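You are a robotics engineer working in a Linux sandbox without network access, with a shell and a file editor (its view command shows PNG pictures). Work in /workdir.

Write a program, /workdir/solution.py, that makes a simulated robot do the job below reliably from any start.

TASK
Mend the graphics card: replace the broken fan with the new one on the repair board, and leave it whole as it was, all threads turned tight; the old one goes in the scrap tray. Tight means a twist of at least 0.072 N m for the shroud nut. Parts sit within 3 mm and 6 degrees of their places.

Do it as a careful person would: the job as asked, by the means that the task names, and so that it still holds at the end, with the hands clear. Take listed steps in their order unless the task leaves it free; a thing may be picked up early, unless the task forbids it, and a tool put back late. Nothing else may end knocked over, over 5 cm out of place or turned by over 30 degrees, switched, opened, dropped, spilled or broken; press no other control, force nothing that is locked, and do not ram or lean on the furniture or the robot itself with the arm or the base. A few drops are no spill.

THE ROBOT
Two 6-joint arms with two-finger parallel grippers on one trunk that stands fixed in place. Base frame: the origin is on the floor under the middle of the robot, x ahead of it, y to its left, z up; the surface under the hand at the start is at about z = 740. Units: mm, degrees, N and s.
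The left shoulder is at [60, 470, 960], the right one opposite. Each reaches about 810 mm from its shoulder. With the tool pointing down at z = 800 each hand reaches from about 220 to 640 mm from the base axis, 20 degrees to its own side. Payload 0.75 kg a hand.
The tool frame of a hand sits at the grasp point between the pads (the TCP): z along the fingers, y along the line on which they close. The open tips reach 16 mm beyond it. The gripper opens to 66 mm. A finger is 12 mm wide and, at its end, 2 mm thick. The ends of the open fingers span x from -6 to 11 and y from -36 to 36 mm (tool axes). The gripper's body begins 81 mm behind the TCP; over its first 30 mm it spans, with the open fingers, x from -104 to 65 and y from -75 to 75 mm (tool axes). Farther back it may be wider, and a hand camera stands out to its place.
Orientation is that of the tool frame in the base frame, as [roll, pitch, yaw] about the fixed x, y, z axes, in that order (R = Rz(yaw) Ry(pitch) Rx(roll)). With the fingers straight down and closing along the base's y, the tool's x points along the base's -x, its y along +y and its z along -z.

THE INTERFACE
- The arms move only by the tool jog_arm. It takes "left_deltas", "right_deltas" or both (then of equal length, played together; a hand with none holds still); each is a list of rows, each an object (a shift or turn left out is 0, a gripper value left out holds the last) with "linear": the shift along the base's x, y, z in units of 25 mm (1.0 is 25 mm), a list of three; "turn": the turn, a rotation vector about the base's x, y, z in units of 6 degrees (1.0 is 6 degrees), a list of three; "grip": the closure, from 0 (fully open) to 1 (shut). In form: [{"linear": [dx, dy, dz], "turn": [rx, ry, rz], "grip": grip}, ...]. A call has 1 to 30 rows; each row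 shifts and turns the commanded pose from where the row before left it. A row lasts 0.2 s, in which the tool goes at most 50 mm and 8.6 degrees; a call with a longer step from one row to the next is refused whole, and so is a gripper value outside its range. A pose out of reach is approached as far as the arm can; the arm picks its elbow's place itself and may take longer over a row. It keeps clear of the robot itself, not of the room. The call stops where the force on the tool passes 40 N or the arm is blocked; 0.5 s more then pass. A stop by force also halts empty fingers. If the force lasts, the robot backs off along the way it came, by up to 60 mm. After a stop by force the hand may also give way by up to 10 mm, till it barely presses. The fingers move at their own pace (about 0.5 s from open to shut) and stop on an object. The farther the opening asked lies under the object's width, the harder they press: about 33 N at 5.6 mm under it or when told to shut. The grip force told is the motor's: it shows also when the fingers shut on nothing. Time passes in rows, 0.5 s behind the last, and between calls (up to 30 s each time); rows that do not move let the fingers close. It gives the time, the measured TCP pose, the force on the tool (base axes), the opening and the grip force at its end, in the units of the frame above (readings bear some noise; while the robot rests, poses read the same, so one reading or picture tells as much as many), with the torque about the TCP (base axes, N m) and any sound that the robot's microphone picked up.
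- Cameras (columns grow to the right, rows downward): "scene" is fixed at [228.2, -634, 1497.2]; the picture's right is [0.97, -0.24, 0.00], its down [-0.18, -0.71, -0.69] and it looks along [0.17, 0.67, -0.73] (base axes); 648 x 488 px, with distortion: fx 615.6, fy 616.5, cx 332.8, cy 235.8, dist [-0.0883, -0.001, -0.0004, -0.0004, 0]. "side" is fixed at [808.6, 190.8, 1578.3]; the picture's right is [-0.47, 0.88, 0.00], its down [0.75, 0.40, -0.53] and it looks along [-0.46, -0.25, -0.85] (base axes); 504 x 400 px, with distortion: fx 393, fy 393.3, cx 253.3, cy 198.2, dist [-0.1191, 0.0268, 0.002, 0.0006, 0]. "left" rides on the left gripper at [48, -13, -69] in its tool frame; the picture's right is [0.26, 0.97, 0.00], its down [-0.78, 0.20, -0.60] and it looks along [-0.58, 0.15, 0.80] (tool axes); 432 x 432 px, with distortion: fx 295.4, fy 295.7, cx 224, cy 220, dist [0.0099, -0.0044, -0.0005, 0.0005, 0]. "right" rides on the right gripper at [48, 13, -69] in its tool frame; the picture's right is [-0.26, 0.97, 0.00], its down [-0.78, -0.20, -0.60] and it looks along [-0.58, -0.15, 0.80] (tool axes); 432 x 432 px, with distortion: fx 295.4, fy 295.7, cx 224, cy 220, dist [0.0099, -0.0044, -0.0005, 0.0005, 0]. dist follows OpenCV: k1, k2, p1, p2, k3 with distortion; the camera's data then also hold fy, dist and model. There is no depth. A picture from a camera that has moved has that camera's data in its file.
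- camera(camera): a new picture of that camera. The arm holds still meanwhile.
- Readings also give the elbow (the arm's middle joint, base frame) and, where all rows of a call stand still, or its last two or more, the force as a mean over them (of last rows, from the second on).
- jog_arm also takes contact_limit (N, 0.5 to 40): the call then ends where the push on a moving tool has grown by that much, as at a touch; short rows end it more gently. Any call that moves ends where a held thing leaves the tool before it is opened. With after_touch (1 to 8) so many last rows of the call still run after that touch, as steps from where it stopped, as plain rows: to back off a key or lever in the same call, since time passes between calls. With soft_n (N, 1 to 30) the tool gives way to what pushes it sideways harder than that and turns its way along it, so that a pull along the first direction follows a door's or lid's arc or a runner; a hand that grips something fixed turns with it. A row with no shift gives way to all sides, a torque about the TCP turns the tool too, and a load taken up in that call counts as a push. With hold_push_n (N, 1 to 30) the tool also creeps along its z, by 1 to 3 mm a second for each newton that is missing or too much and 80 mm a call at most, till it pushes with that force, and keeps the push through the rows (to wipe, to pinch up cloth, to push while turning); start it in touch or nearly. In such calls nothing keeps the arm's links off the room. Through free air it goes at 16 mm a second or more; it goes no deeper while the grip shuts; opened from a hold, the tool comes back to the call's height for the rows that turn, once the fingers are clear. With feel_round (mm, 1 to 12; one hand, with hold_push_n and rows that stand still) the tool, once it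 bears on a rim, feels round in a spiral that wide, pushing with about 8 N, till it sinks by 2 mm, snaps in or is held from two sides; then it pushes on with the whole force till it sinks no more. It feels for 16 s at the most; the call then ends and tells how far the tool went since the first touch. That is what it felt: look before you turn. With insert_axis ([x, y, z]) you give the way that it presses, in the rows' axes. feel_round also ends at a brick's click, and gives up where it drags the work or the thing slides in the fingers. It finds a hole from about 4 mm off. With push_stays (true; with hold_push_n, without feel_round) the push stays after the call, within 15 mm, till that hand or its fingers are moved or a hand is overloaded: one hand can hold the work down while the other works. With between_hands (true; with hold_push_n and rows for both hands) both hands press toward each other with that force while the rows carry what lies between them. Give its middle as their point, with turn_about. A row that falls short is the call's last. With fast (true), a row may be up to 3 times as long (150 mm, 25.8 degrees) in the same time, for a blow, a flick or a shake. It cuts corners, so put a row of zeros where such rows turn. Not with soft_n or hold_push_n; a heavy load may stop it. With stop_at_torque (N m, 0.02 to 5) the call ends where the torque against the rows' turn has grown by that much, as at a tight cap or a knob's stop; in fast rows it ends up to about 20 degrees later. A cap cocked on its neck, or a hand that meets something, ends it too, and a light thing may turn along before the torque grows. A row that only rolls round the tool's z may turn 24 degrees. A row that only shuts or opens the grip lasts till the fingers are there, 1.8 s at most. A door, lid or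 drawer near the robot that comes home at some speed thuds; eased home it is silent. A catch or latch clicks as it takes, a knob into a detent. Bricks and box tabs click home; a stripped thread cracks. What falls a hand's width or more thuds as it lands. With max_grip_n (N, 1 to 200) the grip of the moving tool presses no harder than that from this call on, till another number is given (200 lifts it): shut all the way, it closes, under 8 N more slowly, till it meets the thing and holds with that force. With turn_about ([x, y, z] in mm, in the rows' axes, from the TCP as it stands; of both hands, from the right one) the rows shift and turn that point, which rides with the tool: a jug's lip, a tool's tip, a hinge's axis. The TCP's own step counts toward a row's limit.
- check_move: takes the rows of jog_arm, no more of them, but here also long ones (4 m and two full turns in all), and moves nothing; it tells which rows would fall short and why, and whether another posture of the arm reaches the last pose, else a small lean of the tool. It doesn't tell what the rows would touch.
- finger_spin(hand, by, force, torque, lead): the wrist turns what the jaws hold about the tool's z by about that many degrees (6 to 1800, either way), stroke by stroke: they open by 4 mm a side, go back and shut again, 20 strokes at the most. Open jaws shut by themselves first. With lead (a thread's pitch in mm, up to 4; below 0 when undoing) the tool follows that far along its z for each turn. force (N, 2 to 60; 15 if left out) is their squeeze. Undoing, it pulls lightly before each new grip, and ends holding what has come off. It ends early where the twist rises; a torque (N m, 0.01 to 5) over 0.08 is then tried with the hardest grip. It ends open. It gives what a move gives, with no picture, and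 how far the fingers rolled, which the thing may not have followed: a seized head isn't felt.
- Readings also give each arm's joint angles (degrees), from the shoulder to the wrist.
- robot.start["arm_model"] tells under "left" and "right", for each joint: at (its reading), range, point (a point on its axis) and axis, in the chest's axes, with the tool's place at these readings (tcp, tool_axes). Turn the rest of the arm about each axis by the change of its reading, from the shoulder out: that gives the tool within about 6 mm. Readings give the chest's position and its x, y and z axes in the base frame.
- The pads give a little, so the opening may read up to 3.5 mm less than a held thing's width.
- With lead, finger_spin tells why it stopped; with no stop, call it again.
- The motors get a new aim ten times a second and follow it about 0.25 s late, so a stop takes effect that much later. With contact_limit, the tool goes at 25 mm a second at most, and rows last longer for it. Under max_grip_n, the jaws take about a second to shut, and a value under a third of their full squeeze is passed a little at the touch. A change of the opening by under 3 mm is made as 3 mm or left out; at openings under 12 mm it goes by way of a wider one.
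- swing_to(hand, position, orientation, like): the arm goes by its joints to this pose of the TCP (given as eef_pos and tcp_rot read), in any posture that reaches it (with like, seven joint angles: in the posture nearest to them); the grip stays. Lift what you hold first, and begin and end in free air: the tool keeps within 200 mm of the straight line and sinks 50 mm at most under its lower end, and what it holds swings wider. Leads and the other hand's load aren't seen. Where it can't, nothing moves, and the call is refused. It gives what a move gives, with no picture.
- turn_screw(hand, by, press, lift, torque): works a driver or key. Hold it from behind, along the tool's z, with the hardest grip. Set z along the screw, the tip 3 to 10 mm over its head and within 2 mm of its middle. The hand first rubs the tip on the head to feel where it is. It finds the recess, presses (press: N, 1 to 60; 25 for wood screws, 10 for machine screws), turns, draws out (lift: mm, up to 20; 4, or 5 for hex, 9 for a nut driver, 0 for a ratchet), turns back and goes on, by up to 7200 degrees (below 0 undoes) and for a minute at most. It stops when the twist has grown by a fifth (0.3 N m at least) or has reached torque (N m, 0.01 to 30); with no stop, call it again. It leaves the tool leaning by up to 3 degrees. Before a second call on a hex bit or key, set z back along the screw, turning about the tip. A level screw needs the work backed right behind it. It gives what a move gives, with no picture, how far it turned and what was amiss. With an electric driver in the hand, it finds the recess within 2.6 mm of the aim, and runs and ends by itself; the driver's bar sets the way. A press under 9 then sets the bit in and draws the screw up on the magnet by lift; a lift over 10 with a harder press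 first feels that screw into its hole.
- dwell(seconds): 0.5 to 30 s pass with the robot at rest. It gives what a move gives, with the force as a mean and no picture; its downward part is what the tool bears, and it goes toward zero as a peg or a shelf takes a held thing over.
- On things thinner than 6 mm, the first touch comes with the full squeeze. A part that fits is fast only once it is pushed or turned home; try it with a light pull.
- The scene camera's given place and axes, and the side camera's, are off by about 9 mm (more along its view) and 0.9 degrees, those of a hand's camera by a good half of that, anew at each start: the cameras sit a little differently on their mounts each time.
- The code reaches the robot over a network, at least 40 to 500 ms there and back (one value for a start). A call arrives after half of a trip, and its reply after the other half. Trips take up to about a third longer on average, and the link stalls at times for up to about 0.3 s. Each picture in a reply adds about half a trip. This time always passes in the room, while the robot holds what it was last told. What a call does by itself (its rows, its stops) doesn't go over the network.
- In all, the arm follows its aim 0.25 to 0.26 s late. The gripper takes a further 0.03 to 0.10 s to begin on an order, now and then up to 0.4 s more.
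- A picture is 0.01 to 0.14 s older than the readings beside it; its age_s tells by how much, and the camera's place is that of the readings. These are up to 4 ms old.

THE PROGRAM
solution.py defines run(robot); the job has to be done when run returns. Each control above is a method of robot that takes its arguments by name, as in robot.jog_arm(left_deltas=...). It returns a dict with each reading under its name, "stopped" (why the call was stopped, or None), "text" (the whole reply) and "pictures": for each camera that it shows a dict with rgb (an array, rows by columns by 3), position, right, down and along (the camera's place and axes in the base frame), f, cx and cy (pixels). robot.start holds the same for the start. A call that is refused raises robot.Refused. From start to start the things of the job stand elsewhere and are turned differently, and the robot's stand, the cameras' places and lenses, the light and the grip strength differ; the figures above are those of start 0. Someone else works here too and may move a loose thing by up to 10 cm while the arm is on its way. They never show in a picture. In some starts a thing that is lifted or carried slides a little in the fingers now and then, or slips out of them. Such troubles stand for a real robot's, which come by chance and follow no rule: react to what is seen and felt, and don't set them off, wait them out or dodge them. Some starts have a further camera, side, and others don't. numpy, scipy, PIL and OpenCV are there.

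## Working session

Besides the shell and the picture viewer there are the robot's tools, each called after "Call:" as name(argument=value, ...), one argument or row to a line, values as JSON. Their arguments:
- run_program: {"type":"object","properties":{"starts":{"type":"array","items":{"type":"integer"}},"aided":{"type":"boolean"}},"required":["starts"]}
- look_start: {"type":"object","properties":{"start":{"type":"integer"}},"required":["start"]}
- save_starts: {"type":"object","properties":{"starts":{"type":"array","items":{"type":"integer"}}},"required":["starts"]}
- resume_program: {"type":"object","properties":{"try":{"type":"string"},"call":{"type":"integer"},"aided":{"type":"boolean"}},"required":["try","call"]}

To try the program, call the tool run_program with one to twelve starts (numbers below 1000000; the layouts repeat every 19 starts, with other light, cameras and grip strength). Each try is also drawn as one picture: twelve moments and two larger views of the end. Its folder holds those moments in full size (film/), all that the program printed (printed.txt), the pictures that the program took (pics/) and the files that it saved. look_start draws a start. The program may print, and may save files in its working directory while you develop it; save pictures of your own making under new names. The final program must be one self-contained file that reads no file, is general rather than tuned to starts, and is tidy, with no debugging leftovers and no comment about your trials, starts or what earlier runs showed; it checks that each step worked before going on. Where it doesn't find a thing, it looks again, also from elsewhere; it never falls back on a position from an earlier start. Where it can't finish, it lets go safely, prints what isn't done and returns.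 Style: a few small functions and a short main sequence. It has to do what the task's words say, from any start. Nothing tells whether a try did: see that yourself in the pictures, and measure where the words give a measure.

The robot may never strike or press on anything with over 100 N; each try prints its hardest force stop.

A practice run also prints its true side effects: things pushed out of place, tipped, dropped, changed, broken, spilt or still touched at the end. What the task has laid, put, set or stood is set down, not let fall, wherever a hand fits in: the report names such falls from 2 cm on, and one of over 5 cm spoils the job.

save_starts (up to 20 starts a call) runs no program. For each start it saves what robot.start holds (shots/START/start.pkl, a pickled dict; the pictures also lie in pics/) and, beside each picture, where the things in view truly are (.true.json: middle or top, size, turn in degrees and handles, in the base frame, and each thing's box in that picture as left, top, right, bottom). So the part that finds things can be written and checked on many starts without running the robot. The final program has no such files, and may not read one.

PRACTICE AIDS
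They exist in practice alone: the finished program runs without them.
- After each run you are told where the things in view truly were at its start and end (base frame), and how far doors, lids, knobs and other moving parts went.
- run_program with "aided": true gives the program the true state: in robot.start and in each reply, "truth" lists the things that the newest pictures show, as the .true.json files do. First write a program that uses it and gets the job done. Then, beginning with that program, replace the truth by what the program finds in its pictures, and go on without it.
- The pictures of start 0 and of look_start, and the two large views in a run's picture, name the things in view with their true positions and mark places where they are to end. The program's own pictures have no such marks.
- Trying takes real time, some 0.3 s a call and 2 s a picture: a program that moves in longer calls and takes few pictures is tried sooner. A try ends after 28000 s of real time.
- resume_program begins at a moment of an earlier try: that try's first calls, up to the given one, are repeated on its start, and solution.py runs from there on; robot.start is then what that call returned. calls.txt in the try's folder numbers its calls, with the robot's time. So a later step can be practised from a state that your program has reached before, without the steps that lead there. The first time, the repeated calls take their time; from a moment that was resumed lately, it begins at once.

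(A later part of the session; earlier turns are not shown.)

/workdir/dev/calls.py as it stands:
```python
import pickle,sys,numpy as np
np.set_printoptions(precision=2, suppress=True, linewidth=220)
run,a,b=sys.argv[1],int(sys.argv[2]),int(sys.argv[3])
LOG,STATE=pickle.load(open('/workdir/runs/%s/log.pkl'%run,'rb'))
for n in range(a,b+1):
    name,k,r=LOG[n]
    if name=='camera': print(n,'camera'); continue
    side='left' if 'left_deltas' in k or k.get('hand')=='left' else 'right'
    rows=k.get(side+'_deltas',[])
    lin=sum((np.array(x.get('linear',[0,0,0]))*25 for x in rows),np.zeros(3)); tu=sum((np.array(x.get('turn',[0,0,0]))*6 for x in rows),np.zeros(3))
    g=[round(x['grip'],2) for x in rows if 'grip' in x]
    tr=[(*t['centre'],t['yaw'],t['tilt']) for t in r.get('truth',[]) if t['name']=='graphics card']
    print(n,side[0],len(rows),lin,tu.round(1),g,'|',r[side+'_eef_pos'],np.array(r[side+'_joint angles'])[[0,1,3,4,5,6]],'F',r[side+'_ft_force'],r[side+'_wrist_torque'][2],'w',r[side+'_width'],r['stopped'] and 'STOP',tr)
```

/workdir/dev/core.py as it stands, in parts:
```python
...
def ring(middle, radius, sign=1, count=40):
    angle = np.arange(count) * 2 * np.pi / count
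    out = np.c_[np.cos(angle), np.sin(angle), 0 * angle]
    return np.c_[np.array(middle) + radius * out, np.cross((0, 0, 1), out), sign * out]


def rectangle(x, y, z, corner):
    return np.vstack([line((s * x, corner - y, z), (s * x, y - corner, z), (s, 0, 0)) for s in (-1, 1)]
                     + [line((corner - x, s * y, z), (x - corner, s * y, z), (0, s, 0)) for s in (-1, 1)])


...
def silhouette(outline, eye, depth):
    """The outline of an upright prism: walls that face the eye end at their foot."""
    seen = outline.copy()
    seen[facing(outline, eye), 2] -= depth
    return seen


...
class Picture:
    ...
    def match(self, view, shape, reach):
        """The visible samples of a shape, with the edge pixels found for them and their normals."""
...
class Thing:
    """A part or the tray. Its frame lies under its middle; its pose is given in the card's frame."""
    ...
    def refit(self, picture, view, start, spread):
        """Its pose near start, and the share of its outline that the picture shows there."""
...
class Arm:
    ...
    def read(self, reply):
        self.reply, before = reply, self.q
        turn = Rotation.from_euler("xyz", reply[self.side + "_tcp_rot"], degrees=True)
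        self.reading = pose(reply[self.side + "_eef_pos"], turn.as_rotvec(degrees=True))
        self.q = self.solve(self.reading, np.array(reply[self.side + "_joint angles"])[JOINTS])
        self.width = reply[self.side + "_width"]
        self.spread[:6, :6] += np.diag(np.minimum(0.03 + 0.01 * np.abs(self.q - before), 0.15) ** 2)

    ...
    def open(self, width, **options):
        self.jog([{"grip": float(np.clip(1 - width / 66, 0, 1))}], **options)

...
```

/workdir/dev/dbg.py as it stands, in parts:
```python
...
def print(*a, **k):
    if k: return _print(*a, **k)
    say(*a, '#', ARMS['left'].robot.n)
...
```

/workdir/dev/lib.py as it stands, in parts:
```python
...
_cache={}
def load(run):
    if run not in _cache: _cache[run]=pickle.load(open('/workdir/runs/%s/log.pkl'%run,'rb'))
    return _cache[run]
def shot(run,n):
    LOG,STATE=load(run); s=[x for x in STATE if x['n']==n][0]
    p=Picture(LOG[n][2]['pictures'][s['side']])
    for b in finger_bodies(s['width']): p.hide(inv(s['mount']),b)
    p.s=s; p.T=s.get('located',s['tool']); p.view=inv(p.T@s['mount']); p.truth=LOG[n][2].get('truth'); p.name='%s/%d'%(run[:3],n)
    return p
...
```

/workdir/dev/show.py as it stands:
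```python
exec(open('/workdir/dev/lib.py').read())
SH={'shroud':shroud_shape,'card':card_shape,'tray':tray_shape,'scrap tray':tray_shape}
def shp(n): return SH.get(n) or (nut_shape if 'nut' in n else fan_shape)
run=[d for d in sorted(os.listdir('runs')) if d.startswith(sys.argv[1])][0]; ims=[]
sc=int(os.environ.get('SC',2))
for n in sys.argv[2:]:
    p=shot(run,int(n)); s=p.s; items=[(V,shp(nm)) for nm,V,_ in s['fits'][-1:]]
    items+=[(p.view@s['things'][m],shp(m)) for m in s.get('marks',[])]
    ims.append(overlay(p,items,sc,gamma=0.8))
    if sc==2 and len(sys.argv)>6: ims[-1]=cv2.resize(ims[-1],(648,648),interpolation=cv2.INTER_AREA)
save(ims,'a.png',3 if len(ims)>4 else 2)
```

View /workdir/a.png

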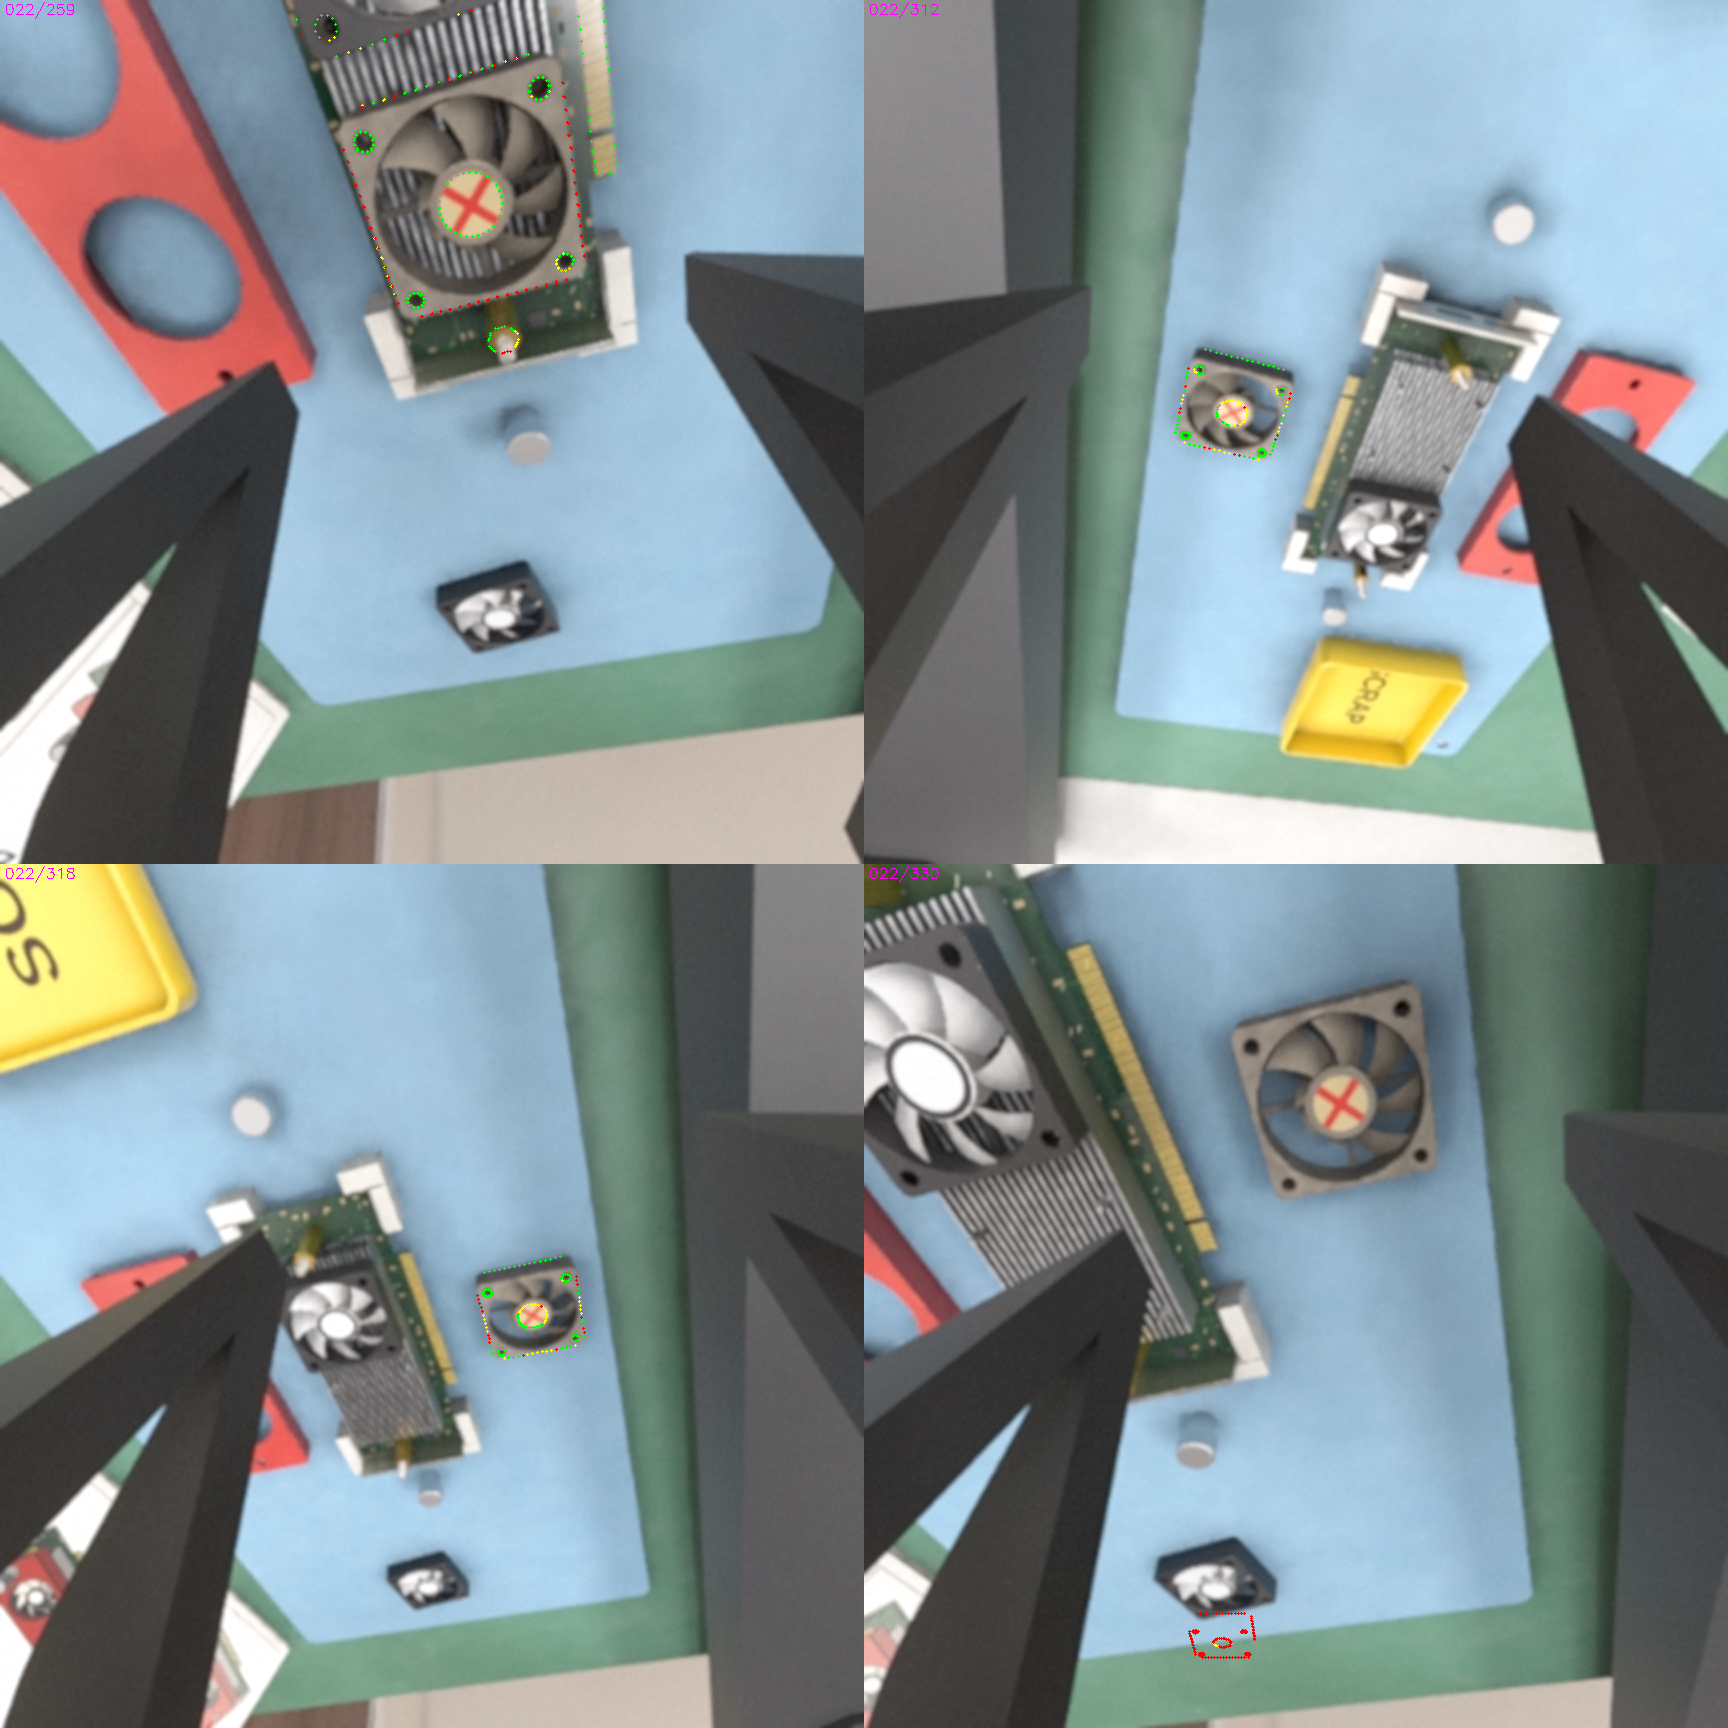

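```bash
cd /workdir && cat > dev/t20.py <<'EOF'
exec(open('/workdir/dev/lib.py').read())
import glob
def mk(frame,hub):
    def shape(eye):
        holes = [ring((x, y, 12), 2.15, count=12) for x in (-20, 20) for y in (-20, 20)]
        return [("dark", np.vstack(holes)), (frame, silhouette(rectangle(25, 25, 12, 4), eye, 12)), (hub, ring((0, 0, 11.65), 7.6, count=32))]
    return shape
V=[('dark','pale'),('warm','pale'),('warm','warm')]
for run in ['022_start%d'%i for i in (100,101,103,105,108,110)]:
    LOG,STATE=load(run)
    for s in STATE:
        f=[x for x in s['fits'] if x[0]=='broken fan' and x[2]>0.45]
        if not f or s['n']>335: continue
        p=shot(run,s['n']); name,T,sh=max(f,key=lambda x:x[2]); out=[]
        for v in V:
            th=Thing('f',mk(*v),(50,50,12),90,sure=0.3)
            T2,share=th.refit(p,T,np.eye(4),(2,2,2,1,1,2)); out.append('%.2f %s'%(share,T2[:3,3].round(1)))
        print(run[-3:],s['n'],s['load'],'d %.0f'%norm(T[:3,3]),*out)
    _cache.clear()
EOF
python3 dev/t20.py
```

```text
100 244 None d 167 0.61 [ 0.  -0.   0.1] 0.84 [-0.1 -0.2  0.4] 0.84 [-0.1 -0.1  0.3]
100 248 None d 123 0.67 [ 0. -0.  0.] 0.81 [-0.1 -0.1 -0. ] 0.81 [-0.1 -0.  -0. ]
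100 251 None d 104 0.68 [-0.  0.  0.] 0.75 [-0.  0. -0.] 0.75 [-0.  0. -0.]
100 253 broken fan d 104 0.71 [ 0.  0. -0.] 0.79 [ 0. -0. -0.] 0.78 [ 0. -0. -0.]
100 256 broken fan d 104 0.80 [-0. -0.  0.] 0.88 [ 0.   0.1 -0.2] 0.88 [ 0.   0.2 -0.2]
100 262 broken fan d 104 0.96 [ 0.  0. -0.] 0.76 [-0.  -0.3  0.2] 0.76 [-0.  -0.3  0.2]
100 263 broken fan d 104 0.97 [ 0.  0. -0.] 0.76 [-0.  -0.3  0.2] 0.76 [-0.  -0.3  0.2]
100 269 None d 131 0.97 [-0.  -0.1  0.2] 0.54 [-0.  -0.1  0.3] 0.56 [-0.  -0.1  0.2]
101 237 None d 174 0.61 [-0.  -0.   0.1] 0.86 [ 0.  -0.1  0.3] 0.86 [ 0.  -0.1  0.2]
101 239 None d 120 0.65 [-0. -0.  0.] 0.83 [-0.  -0.1  0.1] 0.83 [-0. -0.  0.]
101 243 None d 97 0.68 [ 0.  0. -0.] 0.79 [-0. -0.  0.] 0.79 [-0. -0.  0.]
101 245 broken fan d 97 0.73 [-0.  0. -0.] 0.80 [-0. -0.  0.] 0.80 [-0. -0.  0.]
101 248 broken fan d 97 0.78 [-0. -0.  0.] 0.81 [-0. -0. -0.] 0.81 [-0. -0. -0.]
101 254 broken fan d 97 0.93 [ 0.  0. -0.] 0.68 [-0.  -0.1  0.1] 0.68 [-0. -0.  0.]
101 255 broken fan d 97 0.93 [-0. -0.  0.] 0.68 [-0.  -0.1  0.1] 0.68 [-0.  -0.1  0.1]
101 261 None d 123 0.97 [-0. -0.  0.] 0.57 [-0.  -0.1  0.1] 0.57 [-0.  -0.1  0.1]
103 244 None d 178 0.59 [-0.  -0.1  0.3] 0.82 [-0.1 -0.1  0.5] 0.83 [-0.1  0.   0.3]
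103 246 None d 127 0.58 [-0.  0.  0.] 0.80 [-0.  -0.1  0.2] 0.80 [-0.  -0.   0.1]
103 249 None d 104 0.65 [ 0.1  0.1 -0.1] 0.71 [-0. -0. -0.] 0.71 [-0.  -0.  -0.1]
103 251 broken fan d 104 0.69 [-0. -0.  0.] 0.73 [-0.1 -0.1  0.2] 0.73 [-0. -0.  0.]
103 254 broken fan d 104 0.69 [-0. -0.  0.] 0.73 [-0.1 -0.1  0.1] 0.74 [-0.1 -0.1  0.1]
103 261 broken fan d 106 0.88 [ 0.  0. -0.] 0.58 [-0.1 -0.3  0.5] 0.61 [-0.  -0.2  0.2]
103 262 broken fan d 106 0.89 [-0. -0.  0.] 0.57 [-0.1 -0.3  0.6] 0.62 [ 0.  -0.2  0.3]
103 268 None d 132 0.97 [ 0.  -0.   0.1] 0.53 [ 0.  -0.3  0.6] 0.54 [ 0.   0.  -0.2]
105 250 None d 165 0.61 [-0.  -0.1  0.3] 0.81 [-0.1 -0.2  0.3] 0.81 [-0.1 -0.1  0.2]
105 252 None d 116 0.65 [ 0.  0. -0.] 0.70 [-0.1 -0.   0. ] 0.71 [-0.1 -0.   0. ]
105 255 None d 99 0.70 [-0.  0. -0.] 0.73 [-0.1 -0.1  0. ] 0.73 [-0.  -0.1  0. ]
105 257 broken fan d 99 0.69 [-0. -0.  0.] 0.75 [-0. -0. -0.] 0.75 [-0.  0. -0.]
105 260 broken fan d 99 0.81 [-0. -0.  0.] 0.84 [ 0.   0.1 -0.1] 0.83 [ 0.   0.1 -0.1]
105 266 broken fan d 103 0.80 [ 0.   0.1 -0.1] 0.56 [ 0.  -0.3  0.2] 0.56 [ 0.  -0.3  0.2]
105 267 broken fan d 103 0.83 [ 0.  0. -0.] 0.56 [-0.  -0.4  0.3] 0.57 [-0.  -0.4  0.3]
105 273 None d 125 0.93 [-0.   0.1 -0. ] 0.53 [ 0.  -0.1  0.2] 0.55 [ 0. -0.  0.]
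108 246 None d 179 0.60 [-0.  -0.   0.2] 0.83 [-0.  -0.2  0.6] 0.84 [-0.  -0.1  0.5]
108 248 None d 129 0.55 [ 0.   0.1 -0.1] 0.80 [-0.  -0.1  0.2] 0.81 [-0.  -0.1  0.1]
108 250 None d 105 0.60 [ 0. -0.  0.] 0.79 [-0.  -0.1  0.1] 0.79 [ 0.  -0.   0.1]
108 252 broken fan d 105 0.66 [-0. -0.  0.] 0.78 [-0.  -0.   0.1] 0.78 [-0. -0.  0.]
108 255 broken fan d 105 0.82 [ 0.  0. -0.] 0.93 [ 0.   0.1 -0.3] 0.93 [ 0.   0.1 -0.3]
108 262 broken fan d 105 0.92 [ 0.  0. -0.] 0.60 [-0.1 -0.1  0.3] 0.62 [-0.  -0.1  0.2]
108 263 broken fan d 105 0.91 [ 0.  0. -0.] 0.60 [-0.1 -0.2  0.3] 0.62 [-0.  -0.1  0.2]
108 270 None d 134 0.96 [-0.  -0.   0.1] 0.51 [-0.  -0.3  0.6] 0.56 [ 0. -0.  0.]
110 259 None d 165 0.53 [-0.  -0.1  0.5] 0.66 [ 0.  -0.3  0.9] 0.68 [-0.  -0.2  0.7]
110 263 None d 118 0.52 [-0.  -0.   0.1] 0.67 [-0.   0.1 -0.2] 0.69 [-0.   0.1 -0.3]
110 267 None d 96 0.65 [ 0.  0. -0.] 0.66 [ 0.   0.1 -0.2] 0.67 [ 0.   0.1 -0.2]
110 269 broken fan d 96 0.65 [0. 0. 0.] 0.61 [ 0.1 -0.1  0.2] 0.63 [ 0.1 -0.1  0.1]
110 274 broken fan d 96 0.86 [ 0.  0. -0.] 0.85 [-0. -0. -0.] 0.84 [-0.  0. -0.]
110 308 None d 278 0.54 [ 0.  -0.   0.2] 0.83 [ 0.8  0.2 -0.3] 0.93 [ 0.7  0.2 -0.5]
110 312 None d 308 0.63 [0.  0.1 0.1] 0.85 [ 0.4  0.  -0.2] 0.97 [ 0.4  0.  -0.2]
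110 314 None d 190 0.56 [-0.   0.   0.2] 0.71 [ 0.1 -0.3 -0.9] 0.74 [ 0.1 -0.3 -1. ]
110 318 None d 321 0.63 [-0. -0.  0.] 0.87 [-0.  -0.1  0. ] 0.97 [-0.1 -0.1 -0. ]
110 320 None d 183 0.64 [-0.  -0.   0.1] 0.90 [ 0.1  0.2 -1.3] 0.92 [ 0.1  0.3 -1.4]
110 323 None d 294 0.73 [-0.1  0.  -0.1] 0.80 [-0.5  0.6 -1.5] 0.93 [-0.6  0.6 -2. ]
110 325 None d 191 0.60 [-0.  -0.   0.1] 0.86 [ 0.1  0.2 -1.3] 0.88 [ 0.1  0.3 -1.4]
110 328 None d 358 0.78 [-0.2  0.3  0.1] 0.83 [-0.7  0.2 -0.1] 0.94 [-0.7  0.3 -0.4]
110 330 None d 185 0.62 [0.  0.  0.1] 0.90 [ 0.1  0.2 -1.1] 0.92 [ 0.1  0.2 -1.2]
```

```bash
cd /workdir && cat > dev/t21.py <<'EOF'
exec(open('/workdir/dev/t20.py').read().split("V=[")[0])
V=[('dark','pale'),('dull','pale'),('dull','warm'),('mix','warm'),('mix2','warm')]
for run in ['022_start%d'%i for i in (100,103,110)]:
    LOG,STATE=load(run)
    for s in STATE:
        f=[x for x in s['fits'] if x[0]=='broken fan' and x[2]>0.45]
        if not f or s['n']>335: continue
        p=shot(run,s['n']); name,T,sh=max(f,key=lambda x:x[2]); out=[]
        rgb=p.rgb.astype(np.float32); p.layers['dull']=rgb.min(2)-rgb.max(2); p.layers['mix']=p.layers['dull']+p.layers['dark']
        r,g,b=np.moveaxis(rgb,2,0); p.layers['mix2']=-np.abs(r-b-25)
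        for v in V:
            th=Thing('f',mk(*v),(50,50,12),90,sure=0.3)
            T2,share=th.refit(p,T,np.eye(4),(2,2,2,1,1,2)); out.append('%.2f %4.1f |'%(share,T2[2,3]))
        print(run[-3:],s['n'],'held' if s['load'] else '    ','d %3.0f'%norm(T[:3,3]),*out)
    _cache.clear()
EOF
python3 dev/t21.py
```

```text
100 244      d 167 0.61  0.1 | 0.63  0.8 | 0.63  0.5 | 0.65  0.3 | 0.83  0.9 |
100 248      d 123 0.67  0.0 | 0.62  0.2 | 0.62  0.2 | 0.67 -0.0 | 0.82  0.1 |
100 251      d 104 0.68  0.0 | 0.63  0.2 | 0.63  0.1 | 0.69  0.1 | 0.72  0.0 |
100 253 held d 104 0.71 -0.0 | 0.64  0.1 | 0.64  0.1 | 0.71 -0.0 | 0.70  0.1 |
100 256 held d 104 0.80  0.0 | 0.78  0.1 | 0.78  0.1 | 0.80  0.1 | 0.88 -0.2 |
100 262 held d 104 0.96 -0.0 | 0.96  0.1 | 0.96  0.1 | 0.96  0.1 | 0.98  0.0 |
100 263 held d 104 0.97 -0.0 | 0.97  0.1 | 0.97  0.1 | 0.97  0.1 | 0.98  0.0 |
100 269      d 131 0.97  0.2 | 0.98  0.2 | 0.98  0.2 | 0.97  0.2 | 0.98  0.2 |
103 244      d 178 0.59  0.3 | 0.56  1.4 | 0.56  1.1 | 0.66  1.0 | 0.83  0.3 |
103 246      d 127 0.58  0.0 | 0.60  0.5 | 0.63  0.3 | 0.68  0.1 | 0.80  0.1 |
103 249      d 104 0.65 -0.1 | 0.63  0.1 | 0.64  0.0 | 0.69 -0.1 | 0.70 -0.0 |
103 251 held d 104 0.69  0.0 | 0.66  0.3 | 0.66  0.1 | 0.70  0.1 | 0.74  0.0 |
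103 254 held d 104 0.69  0.0 | 0.70  0.2 | 0.71  0.1 | 0.71  0.1 | 0.74  0.1 |
103 261 held d 106 0.88 -0.0 | 0.95  0.3 | 0.96  0.2 | 0.95  0.1 | 0.97  0.2 |
103 262 held d 106 0.89  0.0 | 0.95  0.3 | 0.96  0.3 | 0.96  0.1 | 0.97  0.3 |
103 268      d 132 0.97  0.1 | 0.99  0.3 | 0.99  0.3 | 0.97  0.2 | 0.99  0.3 |
110 259      d 165 0.53  0.5 | 0.45  0.7 | 0.48 -0.0 | 0.54  0.3 | 0.69  0.7 |
110 263      d 118 0.52  0.1 | 0.53  0.2 | 0.53  0.1 | 0.57  0.1 | 0.69 -0.3 |
110 267      d  96 0.65 -0.0 | 0.60  0.1 | 0.60  0.1 | 0.67 -0.0 | 0.67 -0.2 |
110 269 held d  96 0.65  0.0 | 0.58  0.3 | 0.60  0.2 | 0.69  0.0 | 0.64  0.1 |
110 274 held d  96 0.86 -0.0 | 0.88  0.3 | 0.86  0.3 | 0.87  0.2 | 0.85 -0.0 |
110 308      d 278 0.54  0.2 | 0.84  1.4 | 0.92  1.2 | 0.91  0.8 | 0.93 -0.5 |
110 312      d 308 0.63  0.1 | 0.82  0.9 | 0.95  0.9 | 0.92  0.4 | 0.97 -0.2 |
110 314      d 190 0.56  0.2 | 0.77  1.0 | 0.78  0.8 | 0.78  0.7 | 0.74 -1.0 |
110 318      d 321 0.63  0.0 | 0.85  0.9 | 0.97  0.8 | 0.95  0.4 | 0.97 -0.0 |
110 320      d 183 0.64  0.1 | 0.85  0.4 | 0.86  0.2 | 0.81  0.2 | 0.92 -1.4 |
110 323      d 294 0.73 -0.1 | 0.77 -0.2 | 0.87 -0.5 | 0.87 -0.6 | 0.93 -2.0 |
110 325      d 191 0.60  0.1 | 0.83  0.3 | 0.85  0.2 | 0.81  0.2 | 0.88 -1.4 |
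110 328      d 358 0.78  0.1 | 0.87  0.1 | 0.95 -0.2 | 0.93 -0.2 | 0.94 -0.4 |
110 330      d 185 0.62  0.1 | 0.85  0.4 | 0.85  0.3 | 0.78  0.2 | 0.92 -1.2 |
```

```bash
cd /workdir && cat > dev/t22.py <<'EOF'
import re,glob,numpy as np
for f in sorted(glob.glob('runs/02[12]*/log.txt')):
    prev=None
    for l in open(f):
        m=re.match(r'  held  (.*?) # (\d+) ([\d.]+) by \[(.*?)\]',l)
        if m:
            v=np.array(m.group(4).split(),float)
            if prev!='pick' and (np.abs(v[:3]).max()>1.3 or np.abs(v[3:]).max()>3 or float(m.group(3))<0.45): print(f[5:18],prev,l.strip()[:130])
            prev='held'
        elif l.startswith('  refit'): prev='pick'
        elif l.startswith('pressed'): prev='pressed'
        elif l.startswith('rolled'): prev='pick'
EOF
python3 dev/t22.py; sed -n '/STEP 10/,$p' runs/021_start11/log.txt | head -20
```

```text
021_start0/lo held held  right nut # 206 0.28 by [ 0.18 -0.03  0.12  0.61  0.11  0.  ] [(444, 100, 758, 179, 0), (446, -157, 802, -90, 0)]
021_start0/lo pressed held  new fan # 302 0.81 by [-0.05  0.24 -1.84  2.14  0.1  -0.16] [(443, 3, 781, 0, 3), (443, -58, 780, -90, 0)]
021_start0/lo pressed held  right nut # 478 0.33 by [ 0.05 -1.57 -0.63  0.09 -0.02 -0.  ] [(443, 41, 799, 171, 0), (443, -93, 806, -92, 13)]
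021_start0/lo held held  right nut # 481 0.33 by [ 0.03 -1.64 -0.65  0.11 -0.   -0.  ] [(443, 41, 799, 171, 0), (443, -95, 812, -92, 13)]
021_start0/lo pressed held  right nut # 485 0.41 by [-0.1  -1.62 -0.75  0.12 -0.03 -0.  ] [(443, 41, 799, 171, 0), (444, -95, 806, -92, 15)]
021_start0/lo held held  right nut # 487 0.33 by [ 0.04 -0.13  0.01 -0.11 -0.01  0.  ] [(443, 41, 799, 171, 0), (444, -95, 812, -92, 16)]
021_start0/lo pressed held  right nut # 493 0.71 by [ 0.05  0.6  -0.46  4.72  0.29  0.02] [(443, 41, 799, 171, 0), (443, -97, 804, -110, 6)]
021_start11/l held held  left nut # 118 0.42 by [-0.22 -0.34  1.03 -2.23 -0.1   0.  ] [(298, 101, 804, -168, 2), (293, -97, 799, -90, 0)]
021_start11/l held held  right nut # 202 0.26 by [-0.02 -0.04 -0.01  0.03 -0.02 -0.  ] [(293, 104, 758, -168, 0), (292, -158, 804, -109, 2)]
021_start2/lo held held  right nut # 213 0.24 by [ 0.1  -0.03  0.06  0.15 -0.01 -0.  ] [(344, 3, 758, -108, 0), (343, -259, 805, -107, 2)]
021_start2/lo held held  broken fan # 260 0.70 by [-0.07 -0.42 -3.84 -2.41  0.4   0.19] [(343, -98, 793, -90, 2)]
021_start2/lo held held  right nut # 474 0.32 by [-0.19  0.19  0.38  0.86 -0.15 -0.  ] [(344, -58, 799, -112, 0), (345, -259, 804, -107, 0)]
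021_start4/lo held held  broken fan # 267 1.00 by [ 0.01  0.26 -1.45  2.24 -0.23 -0.18] [(302, -58, 791, -91, 2)]
021_start4/lo held held  broken fan # 297 0.87 by [ 0.   -0.49 -2.54 -4.24  0.11  0.05] [(450, -167, 797, -91, 5)]
021_start4/lo held held  right nut # 522 0.39 by [-0.02 -0.01  0.03 -0.22 -0.    0.  ] [(393, 141, 799, 150, 0), (390, 2, 809, -166, 0)]
021_start4/lo pressed held  right nut # 529 0.36 by [-0.17 -0.36  0.14  0.57 -0.07 -0.  ] [(393, 141, 799, 150, 0), (392, -1, 806, -166, 12)]
021_start4/lo held held  right nut # 533 0.38 by [-0.04  0.02  0.02  0.22 -0.03 -0.  ] [(393, 141, 799, 150, 0), (392, 3, 809, -166, 13)]
021_start4/lo pressed held  right nut # 541 0.41 by [ 0.34  0.35 -0.24 -0.11  0.23 -0.  ] [(393, 141, 799, 150, 0), (393, 3, 803, -165, 0)]
022_start100/ held held  right nut # 203 0.29 by [-0.09  0.25  0.73  1.64 -0.05 -0.  ] [(396, 151, 758, 169, 0), (395, -109, 804, -107, 2)]
022_start100/ held held  right nut # 467 0.30 by [-0.17  0.02 -0.22 -0.38 -0.02  0.  ] [(393, 91, 799, 163, 0), (395, -108, 803, -107, 0)]
022_start100/ held held  right nut # 473 0.44 by [ 0.01 -0.03 -0.12 -0.26 -0.12  0.  ] [(393, 91, 799, 163, 0), (393, -48, 811, -107, 2)]
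022_start101/ held held  right nut # 200 0.44 by [-0.03  0.23  0.81  1.62  0.01  0.  ] [(319, -5, 758, -107, 0), (392, -208, 803, -105, 2)]
022_start101/ held held  left nut # 351 0.69 by [-0.35 -1.31  0.96 -2.02  0.2  -0.01] [(392, -12, 815, -107, 0), (393, -208, 758, -105, 0)]
022_start101/ pressed held  left nut # 363 0.40 by [ 0.16  0.23 -0.12 -1.06  0.11 -0.  ] [(393, -9, 803, -106, 0), (393, -208, 758, -105, 0)]
022_start101/ held held  right nut # 455 0.27 by [-0.03  0.22  0.42  1.04 -0.04 -0.  ] [(393, -9, 799, -121, 0), (397, -204, 805, -105, 1)]
022_start102/ held held  left nut # 122 0.43 by [-0.06 -0.02 -0.11  0.02 -0.08 -0.  ] [(390, 201, 803, 169, 2), (393, 3, 799, -90, 0)]
022_start102/ held held  left nut # 445 0.33 by [ 0.08 -0.03 -0.56  0.95  0.01  0.  ] [(391, 199, 803, 168, 1), (317, 0, 758, -139, 0)]
022_start102/ held held  right nut # 559 0.39 by [-0.   -0.09  0.16 -0.8  -0.02  0.  ] [(391, 142, 799, 162, 0), (389, 3, 812, -137, 1)]
022_start102/ pressed held  right nut # 563 0.37 by [-0.04 -0.05  0.16 -0.65 -0.02  0.  ] [(391, 142, 799, 162, 0), (389, 3, 807, -137, 1)]
022_start102/ held held  right nut # 565 0.40 by [-0.01  0.37  0.28  0.34  0.08  0.  ] [(391, 142, 799, 162, 0), (389, 4, 810, -137, 0)]
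022_start102/ pressed held  right nut # 574 0.33 by [-0.08 -0.29  0.35  0.61 -0.03 -0.  ] [(391, 142, 799, 162, 0), (390, 0, 806, -136, 8)]
022_start102/ held held  right nut # 576 0.34 by [-0.04 -0.28  0.42  0.61 -0.04 -0.  ] [(391, 142, 799, 162, 0), (389, 2, 811, -136, 8)]
022_start103/ held held  right nut # 209 0.14 by [-0.33  0.35  0.38  0.92 -0.21 -0.  ] [(345, 2, 758, -106, 0), (345, -259, 805, -94, 3)]
022_start103/ held held  broken fan # 261 0.88 by [ 0.05  0.04 -1.69 -1.32  0.28 -0.26] [(400, -363, 801, -90, 1)]
022_start103/ held held  right nut # 464 0.22 by [-0.24  0.37  0.57  1.19 -0.15 -0.  ] [(343, -59, 799, -109, 0), (348, -257, 805, -96, 0)]
022_start104/ held held  right nut # 204 0.30 by [-0.28  0.42  0.84  1.94 -0.14 -0.  ] [(342, 153, 758, -170, 0), (346, -108, 805, -106, 1)]
022_start104/ held held  shroud # 325 1.00 by [ 0.17 -0.3  -0.45 -0.1  -3.1  -0.03] [(442, 31, 797, -90, 0)]
022_start104/ held held  left nut # 364 0.47 by [ 0.27  1.58 -0.12  3.85 -0.17 -0.01] [(345, 92, 815, -170, 2), (344, -109, 758, -105, 0)]
022_start104/ pressed held  left nut # 370 0.38 by [-0.02  0.29 -0.02  1.56  0.13  0.  ] [(343, 91, 803, -169, 0), (344, -109, 758, -105, 0)]
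022_start104/ held held  right nut # 469 0.37 by [-0.29  0.23  0.26  0.59 -0.14 -0.  ] [(343, 91, 799, 176, 0), (344, -109, 801, -105, 0)]
022_start105/ held held  left nut # 122 0.28 by [-0.1   0.05 -0.63  1.07  0.06  0.  ] [(391, 152, 803, 168, 2), (393, -47, 799, -90, 0)]
022_start105/ held held  right nut # 210 0.29 by [-0.15  0.26  0.52  1.15 -0.04 -0.  ] [(393, 150, 758, 167, 0), (393, -109, 804, -107, 2)]
022_start105/ held held  broken fan # 266 0.80 by [-0.04 -0.93 -5.99 -7.68  0.38  0.08] [(460, -211, 792, -90, 8)]
022_start105/ pressed held  shroud # 330 0.98 by [ 0.01  0.37 -3.2  -0.1   0.05 -0.05] [(394, 22, 782, -90, 0)]
022_start105/ held held  left nut # 350 0.36 by [-0.05 -0.17  0.26 -0.67  0.01 -0.  ] [(394, 150, 804, 168, 0), (396, -107, 758, -106, 0)]
022_start105/ held held  right nut # 460 0.27 by [-0.24  0.04 -0.45 -0.65 -0.14  0.  ] [(393, 92, 799, 139, 0), (396, -105, 803, -106, 0)]
022_start105/ held held  right nut # 464 0.36 by [ 0.14 -0.3   0.01 -0.52 -0.25  0.  ] [(393, 92, 799, 139, 0), (392, -47, 814, -106, 3)]
022_start106/ held held  left nut # 115 0.40 by [-0.03 -0.09  0.19 -0.42  0.08 -0.  ] [(298, 101, 803, -169, 2), (293, -97, 799, -90, 0)]
022_start106/ held held  right nut # 201 0.24 by [0.2  0.03 0.26 0.62 0.07 0.  ] [(295, 98, 758, -169, 0), (289, -159, 804, -108, 2)]
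022_start106/ pressed held  shroud # 327 1.00 by [-0.04 -1.32  3.02 -0.6   0.23  0.16] [(293, -27, 792, -90, 0)]
022_start106/ held held  left nut # 359 0.56 by [ 0.29  1.11 -0.56  3.3  -0.34 -0.02] [(293, 43, 814, -167, 2), (293, -158, 758, -108, 0)]
022_start106/ pressed held  left nut # 375 0.18 by [-0.01 -0.56  0.31  0.92 -0.02 -0.  ] [(293, 41, 803, -166, 0), (293, -158, 758, -108, 0)]
022_start107/ held held  right nut # 221 0.34 by [0.05 0.2  0.79 1.77 0.05 0.  ] [(394, 101, 758, -178, 0), (394, -159, 805, -107, 2)]
022_start107/ held held  new fan # 310 0.86 by [-0.12  0.6  -1.73  3.33  0.54  0.16] [(393, 3, 796, 90, 4), (393, -59, 780, -90, 0)]
022_start107/ held held  right nut # 495 0.33 by [ 0.11  0.04  0.18  0.46 -0.   -0.  ] [(393, 42, 799, -177, 0), (391, -158, 802, -107, 0)]
022_start108/ held held  right nut # 209 0.21 by [-0.04  0.25  0.6   1.21 -0.07 -0.  ] [(317, -11, 758, -107, 0), (395, -209, 804, -92, 1)]
022_start108/ held held  right nut # 469 0.26 by [ 0.01  0.16  0.49  1.1  -0.01 -0.  ] [(393, -8, 799, -111, 0), (393, -210, 804, -93, 0)]
022_start109/ held held  right nut # 210 0.32 by [-0.03  0.1   0.3   0.74 -0.03 -0.  ] [(394, 152, 758, -179, 0), (395, -109, 802, -107, 2)]
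022_start109/ held held  right nut # 463 0.30 by [-0.03 -0.03 -0.54 -0.7  -0.03  0.  ] [(393, 91, 799, 170, 0), (393, -109, 802, -107, 0)]
022_start109/ pressed held  right nut # 475 0.40 by [ 0.03 -0.23  0.12 -2.74 -0.2   0.01] [(393, 91, 800, 171, 1), (392, -47, 804, -106, 1)]
022_start110/ held held  left nut # 118 0.31 by [-0.16 -0.12 -0.09  0.06  0.01  0.  ] [(341, 151, 805, -171, 2), (343, -47, 799, -90, 0)]
022_start110/ held held  right nut # 215 0.20 by [-0.19  0.1   0.19  0.43 -0.11 -0.  ] [(344, 150, 758, -170, 0), (341, -109, 803, -108, 1)]
022_start110/ held held  broken fan # 285 0.13 by [-0.37 -0.17 -0.18 -1.51 -0.17 -1.63] [(340, 34, 808, -89, 3)]
022_start110/ held held  broken fan # 287 0.13 by [0.97 0.5  2.34 0.26 0.15 0.4 ] [(255, 31, 802, -92, 1)]
022_start111/ held held  left nut # 114 0.36 by [-0.01 -0.17  0.39 -0.98 -0.01  0.  ] [(396, 101, 801, -175, 2), (393, -97, 799, -90, 0)]
022_start111/ held held  right nut # 196 0.27 by [-0.06 -0.03 -0.35 -0.52  0.03  0.  ] [(391, 102, 758, -175, 0), (391, -159, 805, -107, 2)]
022_start111/ held held  left nut # 348 0.44 by [-0.25 -0.28  0.48 -1.16 -0.06  0.  ] [(392, 103, 802, -175, 1), (393, -158, 758, -107, 0)]
022_start111/ held held  left nut # 352 0.48 by [ 0.08  1.13 -0.34  3.02  0.14  0.01] [(393, 43, 815, -174, 1), (393, -158, 758, -107, 0)]
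022_start111/ held held  right nut # 461 0.31 by [-0.08 -0.13 -0.58 -1.09 -0.    0.  ] [(393, 42, 799, 163, 0), (392, -158, 802, -106, 0)]
STEP 10 install right nut # 475 t 632.3 cpu 27
  locate right # 479 True 143 0.97 1 jump [ 0.76  0.14 -0.1  -0.06 -0.    0.14]
  refit right nut # 479 0.70 by [ 0.8  -0.64  0.2   0.08  0.02 -0.  ] at [   0.72 -131.06   -0.98] [(293, 41, 799, -176, 0), (293, -159, 758, -108, 0)]
  locate right # 482 True 125 0.99 1 jump [ 0.46 -0.47  0.16  0.05 -0.02 -0.02]
  refit right nut # 482 0.00 by [ 0.  0. -0. -0. -0.  0.] at [   0.72 -131.06   -0.98] [(293, 41, 799, -176, 0), (209, -163, 756, -75, 90)]
the right nut is not where it was # 482
  refit right nut # 507 0.47 by [ 0.94  1.61 -2.21 -0.95  0.18  0.  ] at [ -83.06 -125.39   -2.21] [(293, 41, 799, -176, 0), (209, -163, 756, -75, 90)]
  refit right nut # 509 0.34 by [-1.25 -0.67  1.15 -0.55 -0.09 -0.  ] at [ -84.3  -126.04   -1.05] [(293, 41, 799, -176, 0), (209, -163, 756, -75, 90)]
the right nut is nowhere to be seen # 512
  refit right nut # 538 0.45 by [-1.78  0.03 -0.48  0.05 -0.33 -0.  ] at [ 35.22 -82.97  -0.48] [(293, 41, 799, -176, 0), (209, -163, 756, -75, 90)]
  refit right nut # 538 0.46 by [-0.96 -0.28  0.68  0.12  0.   -0.  ] at [-71.96 -85.28  26.68] [(293, 41, 799, -176, 0), (209, -163, 756, -75, 90)]
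  refit right nut # 541 0.47 by [-0.24 -0.14  0.8  -0.6   0.07  0.  ] at [-71.24 -68.14  26.8 ] [(293, 41, 799, -176, 0), (209, -163, 756, -75, 90)]
  refit right nut # 543 0.34 by [ -6.42 -10.79   7.91   0.74  -0.85  -0.01] at [-77.65 -78.85  34.83] [(293, 41, 799, -176, 0), (209, -163, 756, -75, 90)]
the right nut is nowhere to be seen # 543
  refit right nut # 559 0.47 by [-0.11 -0.3  -0.09  0.11 -0.06  0.  ] at [ -81.11 -140.3    -0.09] [(293, 41, 799, -176, 0), (209, -163, 756, -75, 90)]
  refit right nut # 561 0.41 by [-1.06 -1.26 -0.73 -0.15 -0.06  0.  ] at [ -82.17 -141.56   -0.82] [(293, 41, 799, -176, 0), (209, -163, 756, -75, 90)]
  refit right nut # 571 0.46 by [-1.46 -0.29  1.06 -0.24 -0.07 -0.  ] at [ -82.46 -122.29    1.06] [(293, 41, 799, -176, 0), (209, -163, 756, -75, 90)]
  refit right nut # 571 0.47 by [-0.28 -0.33  0.5   0.11  0.29 -0.  ] at [-72.28 -87.33  26.5 ] [(293, 41, 799, -176, 0), (209, -163, 756, -75, 90)]
  refit right nut # 573 0.36 by [-7.03 -1.66  2.08  0.2  -0.36 -0.  ] at [-79.31 -89.    28.61] [(293, 41, 799, -176, 0), (209, -163, 756, -75, 90)]
  refit right nut # 576 0.46 by [ 0.98 -0.06  0.29 -0.52  0.1  -0.  ] at [-70.02 -66.06  26.29] [(293, 41, 799, -176, 0), (209, -163, 756, -75, 90)]
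```

```bash
cd /workdir && sed -n '/STEP 5/,/STEP 6/p' runs/022_start105/log.txt | cut -c1-200; python3 dev/calls.py 022_start105 255 272 | cut -c1-220; sed -n '/STEP 5/,/STEP 6/p' runs/021_start2/log.txt | cut -c1-200
```

```text
STEP 5 scrap broken fan # 245 t 384.3 cpu 16
  locate right # 250 True 140 0.69 1 jump [ 1.62 -0.69  0.98  0.03  0.02  0.02]
  refit broken fan # 250 0.64 by [-0.1  -0.24  0.67  0.13  0.   -0.06] at [-0.1  30.76 26.67] [(393, 53, 780, -90, 0)]
  locate right # 252 True 176 0.70 1 jump [-0.31  0.15  0.02 -0.   -0.03  0.05]
  refit broken fan # 252 0.65 by [-0.04 -0.12  0.1  -0.01 -0.1   0.2 ] at [-0.14 30.64 26.77] [(393, 53, 780, -90, 0)]
  locate right # 255 True 193 0.74 1 jump [ 0.22 -0.56  0.08  0.04 -0.03 -0.06]
  refit broken fan # 255 0.70 by [ 0.02  0.11 -0.12  0.15  0.09 -0.27] at [-0.12 30.75 26.65] [(393, 53, 780, -90, 0)]
  held  broken fan # 257 0.69 by [-0.19  0.37  0.03  0.04  0.15  0.28] [(393, 53, 780, -90, 0)]
  held  broken fan # 260 0.81 by [-0.01 -0.03 -0.03 -0.09  0.06 -0.01] [(394, 52, 796, -90, 0)]
  locate right # 260 True 81 0.84 1 jump [-0.16  0.22 -0.18 -0.02  0.    0.07]
  held  broken fan # 266 0.80 by [-0.04 -0.93 -5.99 -7.68  0.38  0.08] [(460, -211, 792, -90, 8)]
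  locate right # 266 False 27 0.38 7 jump [0. 0. 0. 0. 0. 0.]
  held  broken fan # 267 0.83 by [ 0.04  0.09 -0.11 -0.1  -0.03 -0.04] [(460, -211, 792, -90, 8)]
  locate right # 267 False 26 0.37 7 jump [0. 0. 0. 0. 0. 0.]
  refit scrap tray # 267 1.00 by [-6.54 -2.04 -0.07  0.01 -0.06  0.07] at [  61.79 -234.28    0.05] [(453, -213, 760, -90, 0)]
pressed right # 269 load [  62.52 -232.68    4.52    0.26    0.13   -0.28] roll -90.3 w 49.1 F [-6.7, -3.5, 8.2] 0.15 [(454, -212, 758, -91, 0)]
  locate right # 273 False 60 0.43 7 jump [0. 0. 0. 0. 0. 0.]
  refit broken fan # 273 0.93 by [-0.86  0.47 -0.15 -0.37 -0.33 -0.38] at [  61.66 -232.21    4.37] [(454, -211, 758, -91, 0)]
STEP 6 install new fan # 275 t 427.4 cpu 20
255 camera
256 r 1 [0. 0. 0.] [0. 0. 0.] [1.0] | [392.2, 47.6, 791.6] [ 54.5  56.8  50.6  10.   60.  -37.8] F [3.5, 3.6, 0.3] 0.05 w 49.1 None [(389.0, 23.0, 777.0, -90.0, 0)]
257 camera
258 r 4 [ 1.7   3.73 22.38] [ 0.9 -0.9  0.2] [] | [392.3, 46.9, 797.0] [ 54.5  56.4  50.6   9.8  60.6 -37.6] F [3.5, 4.5, -5.4] -0.01 w 49.1 None [(389.0, 23.0, 777.0, -90.0, 0)]
259 r 3 [-0.01 -0.92 10.53] [-0.2 -0.1  0.1] [] | [392.9, 46.5, 807.9] [ 54.5  55.5  50.    9.4  62.  -37.3] F [4.2, 6.0, -5.1] -0.04 w 49.1 None [(389.0, 23.0, 777.0, -90.0, 0)]
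260 camera
261 r 4 [ 13.25 -56.22  -4.68] [-0.1  0.2 -0. ] [] | [407.4, -7.9, 809.4] [ 49.8  47.   66.5  11.6  54.9 -44.2] F [10.1, 11.1, -4.0] 0.06 w 49.1 None [(389.0, 23.0, 777.0, -90.0, 0)]
262 r 2 [  0.86 -10.21  11.42] [-0.3  0.3  0. ] [] | [408.4, -15.8, 821.0] [ 49.1  44.9  68.2  12.   55.4 -45.1] F [8.6, 9.7, -4.5] -0.02 w 49.1 None [(389.0, 23.0, 777.0, -90.0, 0)]
263 r 5 [ 20.43 -72.59  -1.24] [-0.1 -0.4 -0.2] [] | [428.4, -89.0, 822.7] [ 41.8  37.5  81.7  14.4  50.8 -54.4] F [9.3, 7.5, -3.4] 0.1 w 49.1 None [(389.0, 23.0, 777.0, -90.0, 0)]
264 r 2 [ -1.34 -11.94 -29.53] [-1.3  1.4  0.1] [] | [429.6, -97.8, 809.9] [ 41.   38.   83.7  15.   48.6 -56.1] F [1.3, 0.8, 2.8] 0.11 w 49.1 None [(389.0, 23.0, 777.0, -90.0, 0)]
265 r 6 [  33.19 -116.75   14.09] [ 0.5 -1.2 -0. ] [] | [460.4, -217.1, 810.5] [ 26.7  31.5  95.8  18.5  46.9 -73.3] F [8.5, 5.5, -4.9] 0.04 w 49.1 None [(389.0, 23.0, 777.0, -90.0, 0)]
266 camera
267 camera
268 r 6 [ -9.73  -5.73 -45.2 ] [ 7.   0.9 -0.1] [] | [452.4, -220.1, 779.0] [ 23.8  33.6 101.9  33.8  39.1 -90. ] F [1.1, 0.2, 2.5] 0.06 w 49.1 None [(389.0, 23.0, 777.0, -90.0, 0)]
269 r 5 [ 4.09  0.92 -5.04] [ 0.3 -0.4 -0.2] [] | [453.5, -219.5, 775.0] [ 23.7  34.3 101.6  34.6  38.8 -90.2] F [-6.7, -3.5, 8.2] 0.15 w 49.1 None [(389.0, 23.0, 777.0, -90.0, 0)]
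270 r 4 [1.09 2.44 9.67] [ 0.4 -0.4 -0.1] [] | [453.4, -218.9, 775.3] [ 23.7  34.3 101.6  34.7  39.  -90.2] F [-1.8, 0.4, -0.9] -0.08 w 49.1 None [(389.0, 23.0, 777.0, -90.0, 0)]
271 r 1 [0. 0. 0.] [0. 0. 0.] [0.06] | [453.4, -218.4, 775.5] [ 23.7  34.3 101.6  35.   39.  -90.5] F [1.8, 0.8, -0.3] 0.12 w 62.0 None [(389.0, 23.0, 777.0, -90.0, 0)]
272 r 7 [ 3.16  2.36 39.51] [ 0.6 -1.  -0. ] [] | [454.4, -217.5, 807.6] [ 23.7  30.2 101.2  32.4  42.4 -86.9] F [0.6, 1.5, -6.5] -0.11 w 62.0 None [(389.0, 23.0, 777.0, -90.0, 0)]
STEP 5 scrap broken fan # 248 t 392.1 cpu 21
  locate right # 251 True 169 0.68 1 jump [-0.54  0.68 -0.23  0.05 -0.04  0.06]
  refit broken fan # 251 0.62 by [ 0.1  -0.01  0.07  0.04 -0.01 -0.08] at [ 0.1  30.99 26.07] [(343, -97, 780, -90, 0)]
  locate right # 253 True 174 0.67 1 jump [ 0.37 -0.67 -0.56  0.01  0.06 -0.02]
  refit broken fan # 253 0.61 by [ 0.04 -0.04  0.15  0.04 -0.06  0.03] at [ 0.14 30.95 26.22] [(343, -97, 780, -90, 0)]
  locate right # 255 True 176 0.70 1 jump [ 0.55 -0.15  0.59  0.08 -0.03 -0.02]
  refit broken fan # 255 0.65 by [ 0.02 -0.07  0.08 -0.04 -0.06  0.  ] at [ 0.15 30.88 26.3 ] [(343, -97, 780, -90, 0)]
  held  broken fan # 257 0.67 by [ 0.39  0.51 -0.25 -0.04  0.27  0.05] [(343, -97, 780, -90, 0)]
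  held  broken fan # 260 0.70 by [-0.07 -0.42 -3.84 -2.41  0.4   0.19] [(343, -98, 793, -90, 2)]
  locate right # 260 True 84 0.82 1 jump [-0.76  0.08  0.24 -0.02  0.05  0.07]
  held  broken fan # 266 0.95 by [ 0.14  0.42 -0.55  0.39 -0.09 -0.01] [(406, -362, 800, -90, 1)]
  locate right # 266 True 46 0.51 7 jump [ 0.82  0.27  1.62  0.12 -0.25 -0.01]
  held  broken fan # 267 0.95 by [ 0.    0.02 -0.02  0.03 -0.03  0.01] [(406, -362, 800, -90, 1)]
  locate right # 267 True 47 0.52 7 jump [-0.14 -0.49  0.18  0.01 -0.03 -0.03]
  refit scrap tray # 267 1.00 by [-0.89 -0.25  1.4   0.01  0.02  0.31] at [  61.1  -235.76    0.07] [(403, -363, 760, -90, 0)]
pressed right # 269 load [  62.14 -235.92    3.63   -0.02   -0.28   -0.21] roll -75.1 w 49.1 F [-8.4, -2.4, 10.1] 0.07 [(404, -364, 758, -90, 0)]
  locate right # 273 True 90 0.56 7 jump [ 0.26 -0.26  0.1  -0.   -0.05  0.02]
  refit broken fan # 273 0.97 by [ 0.83 -0.25  0.6   0.06  0.12  0.14] at [  62.97 -236.18    4.23] [(405, -364, 758, -90, 0)]
STEP 6 install new fan # 275 t 427.4 cpu 25
```

```bash
cd /workdir && python3 dev/show.py 022_start105 257 260 266 273
```

```text
(no output)
```

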